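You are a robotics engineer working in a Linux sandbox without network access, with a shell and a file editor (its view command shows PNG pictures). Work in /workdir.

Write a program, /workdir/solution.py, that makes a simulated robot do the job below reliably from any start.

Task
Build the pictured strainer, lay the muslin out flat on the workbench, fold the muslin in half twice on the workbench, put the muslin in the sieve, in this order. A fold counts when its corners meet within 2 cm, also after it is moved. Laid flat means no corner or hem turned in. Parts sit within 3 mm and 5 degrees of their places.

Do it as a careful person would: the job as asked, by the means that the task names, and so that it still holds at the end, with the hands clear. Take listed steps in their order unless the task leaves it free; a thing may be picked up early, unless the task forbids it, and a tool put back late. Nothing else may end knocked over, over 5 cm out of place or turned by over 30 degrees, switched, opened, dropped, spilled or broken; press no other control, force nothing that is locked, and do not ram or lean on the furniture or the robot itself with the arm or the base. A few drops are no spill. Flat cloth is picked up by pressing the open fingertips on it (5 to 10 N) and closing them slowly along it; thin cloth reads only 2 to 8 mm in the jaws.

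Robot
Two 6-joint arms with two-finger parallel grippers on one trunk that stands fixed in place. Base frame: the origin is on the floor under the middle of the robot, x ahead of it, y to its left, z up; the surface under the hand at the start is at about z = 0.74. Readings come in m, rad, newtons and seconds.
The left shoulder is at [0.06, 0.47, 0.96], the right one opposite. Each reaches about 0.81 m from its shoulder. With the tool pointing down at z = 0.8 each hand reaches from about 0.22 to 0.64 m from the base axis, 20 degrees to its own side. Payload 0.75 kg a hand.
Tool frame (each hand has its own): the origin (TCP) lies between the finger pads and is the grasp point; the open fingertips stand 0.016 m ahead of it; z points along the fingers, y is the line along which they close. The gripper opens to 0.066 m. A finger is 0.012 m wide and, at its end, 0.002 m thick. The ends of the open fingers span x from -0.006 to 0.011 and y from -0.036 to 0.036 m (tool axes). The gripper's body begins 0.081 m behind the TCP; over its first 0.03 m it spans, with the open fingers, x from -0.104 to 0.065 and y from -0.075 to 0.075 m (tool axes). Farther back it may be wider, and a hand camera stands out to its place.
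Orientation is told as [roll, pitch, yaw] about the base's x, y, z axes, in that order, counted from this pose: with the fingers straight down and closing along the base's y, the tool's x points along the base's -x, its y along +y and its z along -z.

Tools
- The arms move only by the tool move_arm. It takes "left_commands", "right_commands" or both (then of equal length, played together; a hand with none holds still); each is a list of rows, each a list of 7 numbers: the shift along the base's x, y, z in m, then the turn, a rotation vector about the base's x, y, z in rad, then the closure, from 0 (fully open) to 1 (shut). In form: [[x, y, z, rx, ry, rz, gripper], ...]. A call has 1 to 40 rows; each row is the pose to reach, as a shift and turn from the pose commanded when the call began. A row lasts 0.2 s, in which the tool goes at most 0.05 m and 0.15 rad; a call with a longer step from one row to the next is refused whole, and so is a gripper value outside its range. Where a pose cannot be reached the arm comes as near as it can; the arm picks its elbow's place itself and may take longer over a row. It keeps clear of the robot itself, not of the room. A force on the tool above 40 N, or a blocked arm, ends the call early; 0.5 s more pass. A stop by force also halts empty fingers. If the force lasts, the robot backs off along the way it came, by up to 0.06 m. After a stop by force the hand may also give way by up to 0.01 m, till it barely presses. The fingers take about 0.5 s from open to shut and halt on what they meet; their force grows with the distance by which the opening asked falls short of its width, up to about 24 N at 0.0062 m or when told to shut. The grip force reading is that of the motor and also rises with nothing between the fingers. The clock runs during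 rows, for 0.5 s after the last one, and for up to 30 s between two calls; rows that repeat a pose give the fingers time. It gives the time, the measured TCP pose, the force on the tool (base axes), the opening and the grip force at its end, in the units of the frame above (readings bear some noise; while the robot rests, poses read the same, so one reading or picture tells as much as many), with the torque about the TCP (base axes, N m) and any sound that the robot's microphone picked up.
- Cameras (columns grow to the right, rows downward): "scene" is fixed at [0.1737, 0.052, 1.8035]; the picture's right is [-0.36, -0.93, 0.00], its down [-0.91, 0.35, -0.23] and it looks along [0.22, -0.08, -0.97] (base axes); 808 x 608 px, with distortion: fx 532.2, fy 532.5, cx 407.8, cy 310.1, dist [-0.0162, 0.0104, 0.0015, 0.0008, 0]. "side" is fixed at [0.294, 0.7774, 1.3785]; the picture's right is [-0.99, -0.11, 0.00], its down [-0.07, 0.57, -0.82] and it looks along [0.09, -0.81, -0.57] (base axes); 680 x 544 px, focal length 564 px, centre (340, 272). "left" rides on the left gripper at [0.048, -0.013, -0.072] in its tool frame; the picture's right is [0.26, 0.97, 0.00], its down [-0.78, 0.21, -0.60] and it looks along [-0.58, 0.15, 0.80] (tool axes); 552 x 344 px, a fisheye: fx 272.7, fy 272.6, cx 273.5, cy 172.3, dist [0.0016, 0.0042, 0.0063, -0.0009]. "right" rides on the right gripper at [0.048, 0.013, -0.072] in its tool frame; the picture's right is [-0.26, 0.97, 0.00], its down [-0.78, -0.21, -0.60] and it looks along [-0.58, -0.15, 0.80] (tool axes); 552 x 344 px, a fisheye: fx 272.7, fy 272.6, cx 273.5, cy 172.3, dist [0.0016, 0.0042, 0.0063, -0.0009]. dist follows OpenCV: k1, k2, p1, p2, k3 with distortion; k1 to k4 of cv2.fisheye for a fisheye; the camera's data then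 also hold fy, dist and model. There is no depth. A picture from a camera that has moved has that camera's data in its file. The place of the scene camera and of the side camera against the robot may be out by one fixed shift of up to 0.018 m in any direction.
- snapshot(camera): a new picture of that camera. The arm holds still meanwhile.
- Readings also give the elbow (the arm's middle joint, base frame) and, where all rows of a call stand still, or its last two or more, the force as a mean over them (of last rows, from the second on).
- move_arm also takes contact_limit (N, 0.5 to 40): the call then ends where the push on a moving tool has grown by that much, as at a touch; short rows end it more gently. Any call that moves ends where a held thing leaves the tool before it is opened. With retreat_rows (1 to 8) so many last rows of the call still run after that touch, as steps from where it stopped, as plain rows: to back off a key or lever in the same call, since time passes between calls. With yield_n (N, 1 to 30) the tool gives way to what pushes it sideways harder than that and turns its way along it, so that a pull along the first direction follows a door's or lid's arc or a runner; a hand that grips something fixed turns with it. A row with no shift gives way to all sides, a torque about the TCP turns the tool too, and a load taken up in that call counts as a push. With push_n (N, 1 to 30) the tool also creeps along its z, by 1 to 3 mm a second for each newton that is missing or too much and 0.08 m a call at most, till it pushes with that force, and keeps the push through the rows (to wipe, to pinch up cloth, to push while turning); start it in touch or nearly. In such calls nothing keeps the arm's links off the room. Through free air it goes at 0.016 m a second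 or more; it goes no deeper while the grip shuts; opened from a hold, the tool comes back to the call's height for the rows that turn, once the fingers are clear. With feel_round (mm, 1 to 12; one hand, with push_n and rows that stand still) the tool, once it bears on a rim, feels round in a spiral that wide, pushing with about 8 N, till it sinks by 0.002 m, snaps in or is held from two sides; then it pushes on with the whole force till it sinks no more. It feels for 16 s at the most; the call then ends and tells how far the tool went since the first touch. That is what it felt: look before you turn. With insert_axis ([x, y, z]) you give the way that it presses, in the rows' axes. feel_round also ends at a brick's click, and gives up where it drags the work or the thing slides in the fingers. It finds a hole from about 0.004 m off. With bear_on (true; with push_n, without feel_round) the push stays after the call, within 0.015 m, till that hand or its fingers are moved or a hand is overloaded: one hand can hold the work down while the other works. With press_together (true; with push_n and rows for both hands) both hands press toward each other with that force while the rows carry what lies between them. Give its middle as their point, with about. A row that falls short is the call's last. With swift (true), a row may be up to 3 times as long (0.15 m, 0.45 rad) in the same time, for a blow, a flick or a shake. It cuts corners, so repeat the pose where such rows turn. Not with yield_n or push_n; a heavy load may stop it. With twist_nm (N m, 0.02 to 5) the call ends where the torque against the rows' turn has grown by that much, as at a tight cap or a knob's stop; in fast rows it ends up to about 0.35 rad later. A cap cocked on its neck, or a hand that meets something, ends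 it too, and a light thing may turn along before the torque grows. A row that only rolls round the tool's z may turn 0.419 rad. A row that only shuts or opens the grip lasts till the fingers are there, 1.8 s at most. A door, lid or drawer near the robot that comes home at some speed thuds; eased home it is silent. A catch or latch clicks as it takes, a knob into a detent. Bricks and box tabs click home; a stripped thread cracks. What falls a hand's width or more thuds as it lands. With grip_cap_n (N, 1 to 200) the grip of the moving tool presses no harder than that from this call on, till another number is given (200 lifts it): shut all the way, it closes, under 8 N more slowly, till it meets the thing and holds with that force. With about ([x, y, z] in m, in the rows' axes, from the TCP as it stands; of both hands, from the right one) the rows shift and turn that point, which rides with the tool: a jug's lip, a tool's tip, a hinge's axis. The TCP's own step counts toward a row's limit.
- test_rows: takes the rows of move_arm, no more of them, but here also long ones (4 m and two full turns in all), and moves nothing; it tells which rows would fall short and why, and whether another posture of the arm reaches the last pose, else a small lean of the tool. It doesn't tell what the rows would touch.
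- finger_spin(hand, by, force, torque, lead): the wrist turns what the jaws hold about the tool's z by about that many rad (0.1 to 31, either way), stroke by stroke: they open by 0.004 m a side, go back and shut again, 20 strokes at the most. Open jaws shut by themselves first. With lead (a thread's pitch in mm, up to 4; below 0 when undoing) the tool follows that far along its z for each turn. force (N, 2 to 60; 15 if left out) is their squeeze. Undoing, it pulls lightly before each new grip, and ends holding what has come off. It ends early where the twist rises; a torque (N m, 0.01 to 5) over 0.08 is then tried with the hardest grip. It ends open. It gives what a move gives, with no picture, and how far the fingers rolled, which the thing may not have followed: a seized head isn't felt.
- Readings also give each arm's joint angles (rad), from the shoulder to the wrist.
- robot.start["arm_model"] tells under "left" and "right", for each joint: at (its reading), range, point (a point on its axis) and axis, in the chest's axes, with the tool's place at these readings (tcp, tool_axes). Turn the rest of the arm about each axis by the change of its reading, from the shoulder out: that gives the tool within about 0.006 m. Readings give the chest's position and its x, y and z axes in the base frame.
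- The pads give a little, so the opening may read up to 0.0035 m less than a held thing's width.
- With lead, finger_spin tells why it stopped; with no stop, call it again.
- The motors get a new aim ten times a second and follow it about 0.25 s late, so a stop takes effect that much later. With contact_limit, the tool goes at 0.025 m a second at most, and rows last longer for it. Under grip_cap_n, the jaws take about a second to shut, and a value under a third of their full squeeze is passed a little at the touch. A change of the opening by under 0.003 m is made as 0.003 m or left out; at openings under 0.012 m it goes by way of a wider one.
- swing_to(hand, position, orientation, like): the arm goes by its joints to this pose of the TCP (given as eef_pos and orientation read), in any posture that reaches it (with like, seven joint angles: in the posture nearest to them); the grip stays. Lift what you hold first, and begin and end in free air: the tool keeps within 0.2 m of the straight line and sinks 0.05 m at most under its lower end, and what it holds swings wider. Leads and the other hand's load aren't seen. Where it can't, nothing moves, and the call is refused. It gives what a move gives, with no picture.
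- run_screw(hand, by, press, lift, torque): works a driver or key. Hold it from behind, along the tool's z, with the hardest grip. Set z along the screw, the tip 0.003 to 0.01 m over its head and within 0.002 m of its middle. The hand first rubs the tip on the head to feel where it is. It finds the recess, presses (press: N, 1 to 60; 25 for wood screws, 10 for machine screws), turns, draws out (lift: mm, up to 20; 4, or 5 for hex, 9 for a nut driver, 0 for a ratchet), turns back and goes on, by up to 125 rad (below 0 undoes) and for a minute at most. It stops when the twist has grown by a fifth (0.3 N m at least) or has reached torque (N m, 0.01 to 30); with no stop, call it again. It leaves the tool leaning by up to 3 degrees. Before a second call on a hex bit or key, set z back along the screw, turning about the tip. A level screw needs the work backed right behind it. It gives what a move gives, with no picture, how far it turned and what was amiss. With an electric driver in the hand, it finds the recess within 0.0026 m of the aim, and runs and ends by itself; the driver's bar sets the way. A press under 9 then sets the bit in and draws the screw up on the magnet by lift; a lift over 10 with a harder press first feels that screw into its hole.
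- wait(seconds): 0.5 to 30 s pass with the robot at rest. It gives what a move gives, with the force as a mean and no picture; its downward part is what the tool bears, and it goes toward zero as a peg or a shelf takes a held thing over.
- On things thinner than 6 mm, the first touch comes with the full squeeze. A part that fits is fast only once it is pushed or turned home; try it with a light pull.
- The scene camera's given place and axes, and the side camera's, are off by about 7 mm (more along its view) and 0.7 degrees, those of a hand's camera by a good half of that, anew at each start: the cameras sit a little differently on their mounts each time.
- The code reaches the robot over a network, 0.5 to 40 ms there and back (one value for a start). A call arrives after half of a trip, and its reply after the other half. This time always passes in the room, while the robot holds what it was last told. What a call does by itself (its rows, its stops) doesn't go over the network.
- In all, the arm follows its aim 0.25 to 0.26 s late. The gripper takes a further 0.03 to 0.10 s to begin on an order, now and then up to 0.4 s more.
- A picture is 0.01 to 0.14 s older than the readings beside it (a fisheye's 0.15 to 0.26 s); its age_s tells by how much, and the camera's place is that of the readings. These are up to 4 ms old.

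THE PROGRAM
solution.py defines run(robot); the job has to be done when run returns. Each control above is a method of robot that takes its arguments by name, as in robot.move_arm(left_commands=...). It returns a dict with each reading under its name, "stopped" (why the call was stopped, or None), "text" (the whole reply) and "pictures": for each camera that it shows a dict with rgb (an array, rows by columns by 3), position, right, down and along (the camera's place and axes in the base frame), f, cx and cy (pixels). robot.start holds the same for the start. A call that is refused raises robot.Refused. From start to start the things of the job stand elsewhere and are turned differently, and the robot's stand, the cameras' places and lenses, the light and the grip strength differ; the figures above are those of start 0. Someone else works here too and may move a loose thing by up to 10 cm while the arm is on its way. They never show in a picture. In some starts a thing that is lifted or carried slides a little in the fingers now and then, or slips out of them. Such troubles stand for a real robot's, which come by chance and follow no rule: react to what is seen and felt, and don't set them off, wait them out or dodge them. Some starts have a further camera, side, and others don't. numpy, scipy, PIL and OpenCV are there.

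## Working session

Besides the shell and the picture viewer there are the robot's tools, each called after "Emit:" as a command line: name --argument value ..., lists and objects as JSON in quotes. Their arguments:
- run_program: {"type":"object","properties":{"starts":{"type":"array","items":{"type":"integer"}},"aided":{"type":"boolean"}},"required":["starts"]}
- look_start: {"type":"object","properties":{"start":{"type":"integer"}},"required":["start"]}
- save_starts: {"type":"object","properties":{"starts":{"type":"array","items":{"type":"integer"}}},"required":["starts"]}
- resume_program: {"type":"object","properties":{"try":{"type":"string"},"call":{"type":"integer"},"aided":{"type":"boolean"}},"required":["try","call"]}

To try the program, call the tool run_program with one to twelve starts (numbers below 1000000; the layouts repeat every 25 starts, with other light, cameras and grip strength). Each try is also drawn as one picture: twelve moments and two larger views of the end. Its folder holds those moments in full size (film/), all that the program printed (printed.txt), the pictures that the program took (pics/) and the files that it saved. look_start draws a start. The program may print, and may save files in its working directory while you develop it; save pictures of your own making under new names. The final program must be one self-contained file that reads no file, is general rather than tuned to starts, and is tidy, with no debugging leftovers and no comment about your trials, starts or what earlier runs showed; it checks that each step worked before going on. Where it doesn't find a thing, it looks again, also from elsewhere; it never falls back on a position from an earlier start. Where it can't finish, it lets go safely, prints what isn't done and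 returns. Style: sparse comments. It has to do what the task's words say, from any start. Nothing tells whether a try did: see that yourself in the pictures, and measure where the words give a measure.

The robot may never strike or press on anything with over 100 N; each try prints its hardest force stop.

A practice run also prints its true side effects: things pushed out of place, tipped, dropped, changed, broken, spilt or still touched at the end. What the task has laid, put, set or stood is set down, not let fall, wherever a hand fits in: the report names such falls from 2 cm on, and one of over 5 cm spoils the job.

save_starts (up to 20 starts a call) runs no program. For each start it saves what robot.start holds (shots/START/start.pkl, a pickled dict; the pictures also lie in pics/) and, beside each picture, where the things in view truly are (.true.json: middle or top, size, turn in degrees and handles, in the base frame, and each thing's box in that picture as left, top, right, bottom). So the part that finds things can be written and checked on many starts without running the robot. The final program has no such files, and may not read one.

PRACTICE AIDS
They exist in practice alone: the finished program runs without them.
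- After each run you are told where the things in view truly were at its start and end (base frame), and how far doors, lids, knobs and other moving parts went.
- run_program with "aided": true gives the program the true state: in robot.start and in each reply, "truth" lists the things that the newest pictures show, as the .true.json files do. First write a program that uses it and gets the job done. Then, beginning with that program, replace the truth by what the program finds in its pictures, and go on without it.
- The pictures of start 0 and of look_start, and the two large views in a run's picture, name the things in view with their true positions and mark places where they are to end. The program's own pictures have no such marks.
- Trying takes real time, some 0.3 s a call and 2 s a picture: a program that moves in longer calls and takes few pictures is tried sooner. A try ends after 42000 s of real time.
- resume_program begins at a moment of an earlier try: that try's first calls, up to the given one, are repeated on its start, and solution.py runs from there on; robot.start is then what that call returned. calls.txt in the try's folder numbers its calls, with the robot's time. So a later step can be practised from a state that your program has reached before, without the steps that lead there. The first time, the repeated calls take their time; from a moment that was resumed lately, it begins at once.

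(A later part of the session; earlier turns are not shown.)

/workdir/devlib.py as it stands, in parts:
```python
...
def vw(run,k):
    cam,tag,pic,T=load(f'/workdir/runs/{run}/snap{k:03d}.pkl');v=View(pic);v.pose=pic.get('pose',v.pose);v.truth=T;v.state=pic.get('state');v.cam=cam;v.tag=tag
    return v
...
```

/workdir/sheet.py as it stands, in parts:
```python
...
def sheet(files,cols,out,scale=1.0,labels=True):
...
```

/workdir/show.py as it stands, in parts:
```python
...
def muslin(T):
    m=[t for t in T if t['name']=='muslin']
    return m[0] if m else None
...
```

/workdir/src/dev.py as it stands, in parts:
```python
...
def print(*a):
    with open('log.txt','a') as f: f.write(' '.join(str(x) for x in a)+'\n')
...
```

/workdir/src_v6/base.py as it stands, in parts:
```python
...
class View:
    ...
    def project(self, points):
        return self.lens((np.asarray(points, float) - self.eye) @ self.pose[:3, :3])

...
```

View /workdir/v/a.png

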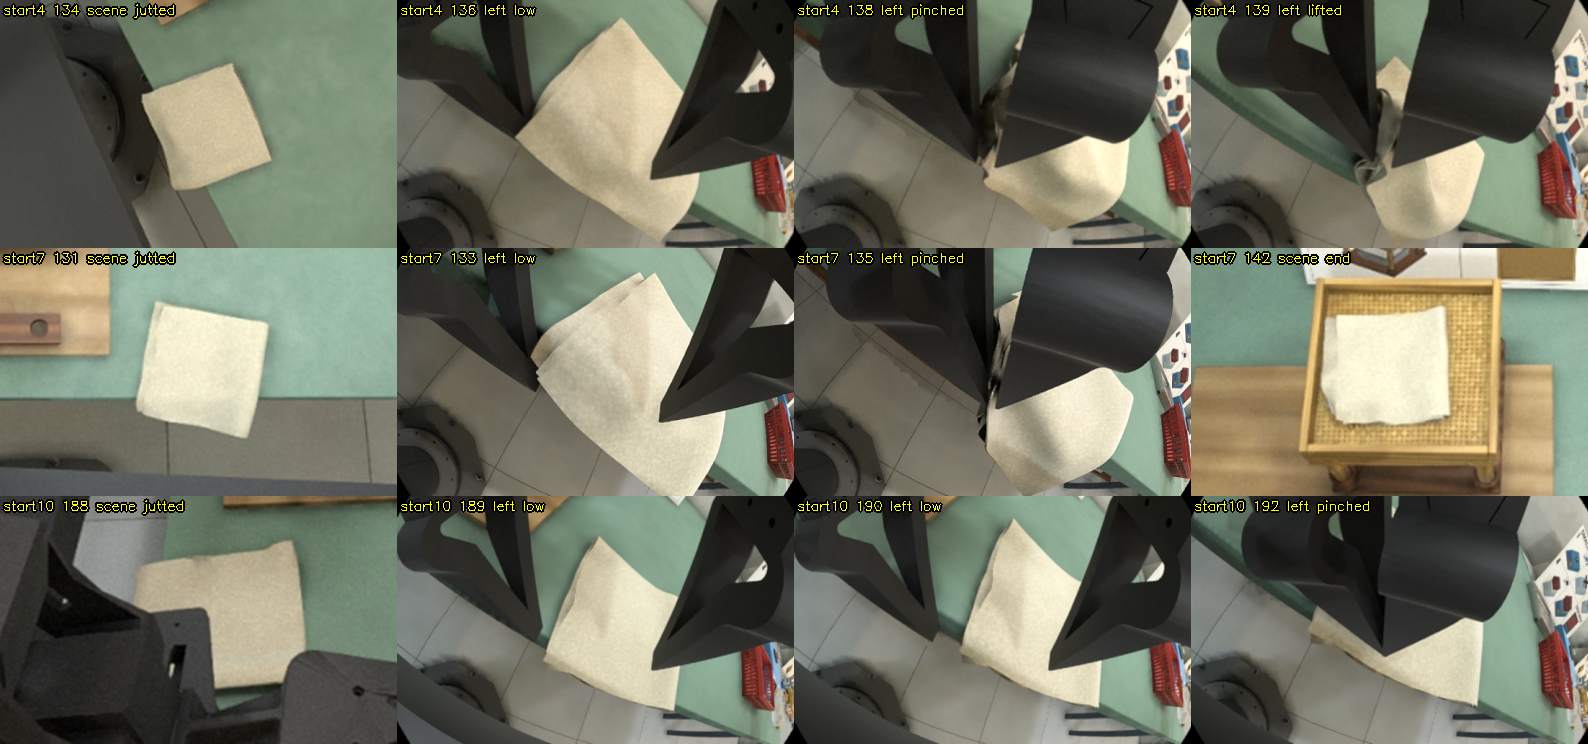

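```bash
cd /workdir && cat devlib.py | head -50; cat > t41.py <<'E'
from devlib import *
ims=[];lab=[]
for run,k in (('048_start4',137),('048_start7',134),('048_start10',191),('048_start9',266)):
    try: v=vw(run,k)
    except Exception as e: print(e);continue
    if v.cam!='side': print(v.cam);continue
    c=np.array(muslin(v.truth)['own_corners']).mean(0) if muslin(v.truth) else None
    if c is None: continue
    u=v.project(c);x,y=int(np.clip(u[0]-69,0,v.w-138)),int(np.clip(u[1]-43,0,v.h-86))
    ims.append(cv2.resize(v.rgb[y:y+86,x:x+138,::-1],(552,344),interpolation=cv2.INTER_CUBIC));lab.append(run)
sheet(ims,4,'/workdir/v/a.png',.7,lab)
E
python3 t41.py
```

```text
import sys,pickle,glob,json,cv2,numpy as np
from show import *
np.set_printoptions(linewidth=200,suppress=True,precision=4)
for _f in ('edges','arm','reach','parts','calib','cloth','job'): exec(open(f'/workdir/src/{_f}.py').read())
def truth0(s):
    return json.load(open(f'/workdir/shots/{s%25}/pics/000_scene.true.json'))['things']
def named(T): return {t['name']:t for t in T[::-1]}
def overlay(v,items,scale=2,box=None):
    im=cv2.resize(v.rgb[...,::-1],None,fx=scale,fy=scale,interpolation=cv2.INTER_CUBIC)
    for px,col in items:
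        for p in px:
            if np.all(np.abs(p)<3000): cv2.circle(im,(int((p[0]+.5)*scale*8-4),int((p[1]+.5)*scale*8-4)),8,col,-1,cv2.LINE_AA,3)
    if box is not None:
        x0,y0,x1,y1=[int(b*scale) for b in box];im=im[max(y0,0):y1,max(x0,0):x1]
    return im
def vw(run,k):
    cam,tag,pic,T=load(f'/workdir/runs/{run}/snap{k:03d}.pkl');v=View(pic);v.pose=pic.get('pose',v.pose);v.truth=T;v.state=pic.get('state');v.cam=cam;v.tag=tag
    return v
def gauge(st,T=None):
    s=named(T or []).get('drip stand',st['known']['drip stand']) if T is not None else st['known']['drip stand']
    return st['stand']@inv(level([*s['centre'][:2],np.radians(s['yaw']+90)],BOARD))
```

View /workdir/v/a.png

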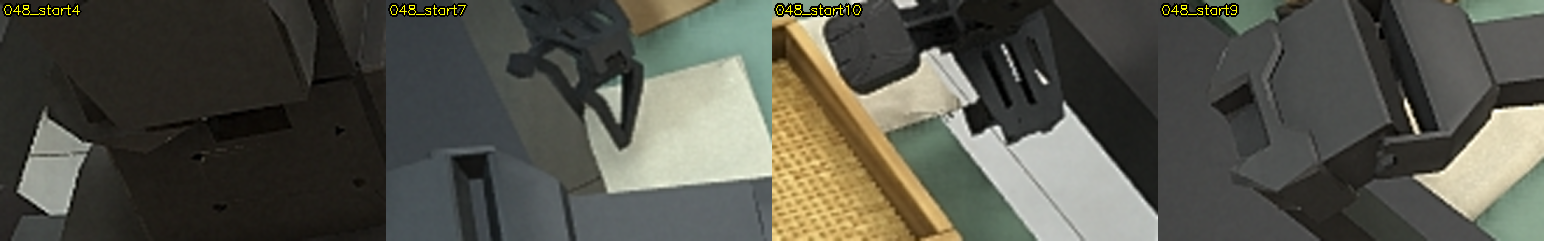

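```bash
cd /workdir && ls && wc -l src/*.py
```

```text
__pycache__
big.pkl
bl.sh
cl.sh
crops.py
devlib.py
fake.py
hands.py
heaps.pkl
last.sh
lg.sh
mk.sh
mock.py
mock2.py
mock3.py
mock3_all.py
mock3_one.py
mock3_stages.py
pics
raw.py
runs
sheet.py
shots
show.py
solution.py
src
src_v1
src_v2
src_v3
src_v4
src_v5
src_v6
start0
states
t1.py
t10.py
t11.py
t12.py
t13.py
t14.py
t15.py
t16.py
t17.py
t18.py
t2.py
t20.py
t21.py
t22.py
t23.py
t24.py
t25.py
t26.py
t27.py
t28.py
t29.py
t3.py
t30.py
t31.py
t32.py
t33.py
t34.py
t35.py
t36.py
t37.py
t38.py
t39.py
t4.py
t40.py
t41.py
t5.py
t6.py
t7.py
t8.py
t9.py
tags.py
tr.py
v
w.pkl
   299 src/arm.py
    62 src/arm0.py
   160 src/base.py
   392 src/build.py
   124 src/calib.py
   140 src/cloth.py
   131 src/dev.py
   177 src/edges.py
    34 src/exp1.py
    33 src/exp10.py
    16 src/exp11.py
    67 src/exp12.py
    31 src/exp13.py
    25 src/exp14.py
    68 src/exp15.py
    85 src/exp16.py
     5 src/exp17.py
    26 src/exp18.py
    27 src/exp19.py
    24 src/exp2.py
    16 src/exp20.py
    14 src/exp21.py
    30 src/exp22.py
    13 src/exp23.py
    27 src/exp24.py
    18 src/exp3.py
    16 src/exp4.py
    13 src/exp5.py
    20 src/exp6.py
     9 src/exp7.py
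    67 src/exp8.py
    37 src/exp9.py
   524 src/fold.py
   464 src/fold_gather.py
   192 src/fold_old.py
    54 src/job.py
   191 src/parts.py
   172 src/reach.py
  3803 total
```

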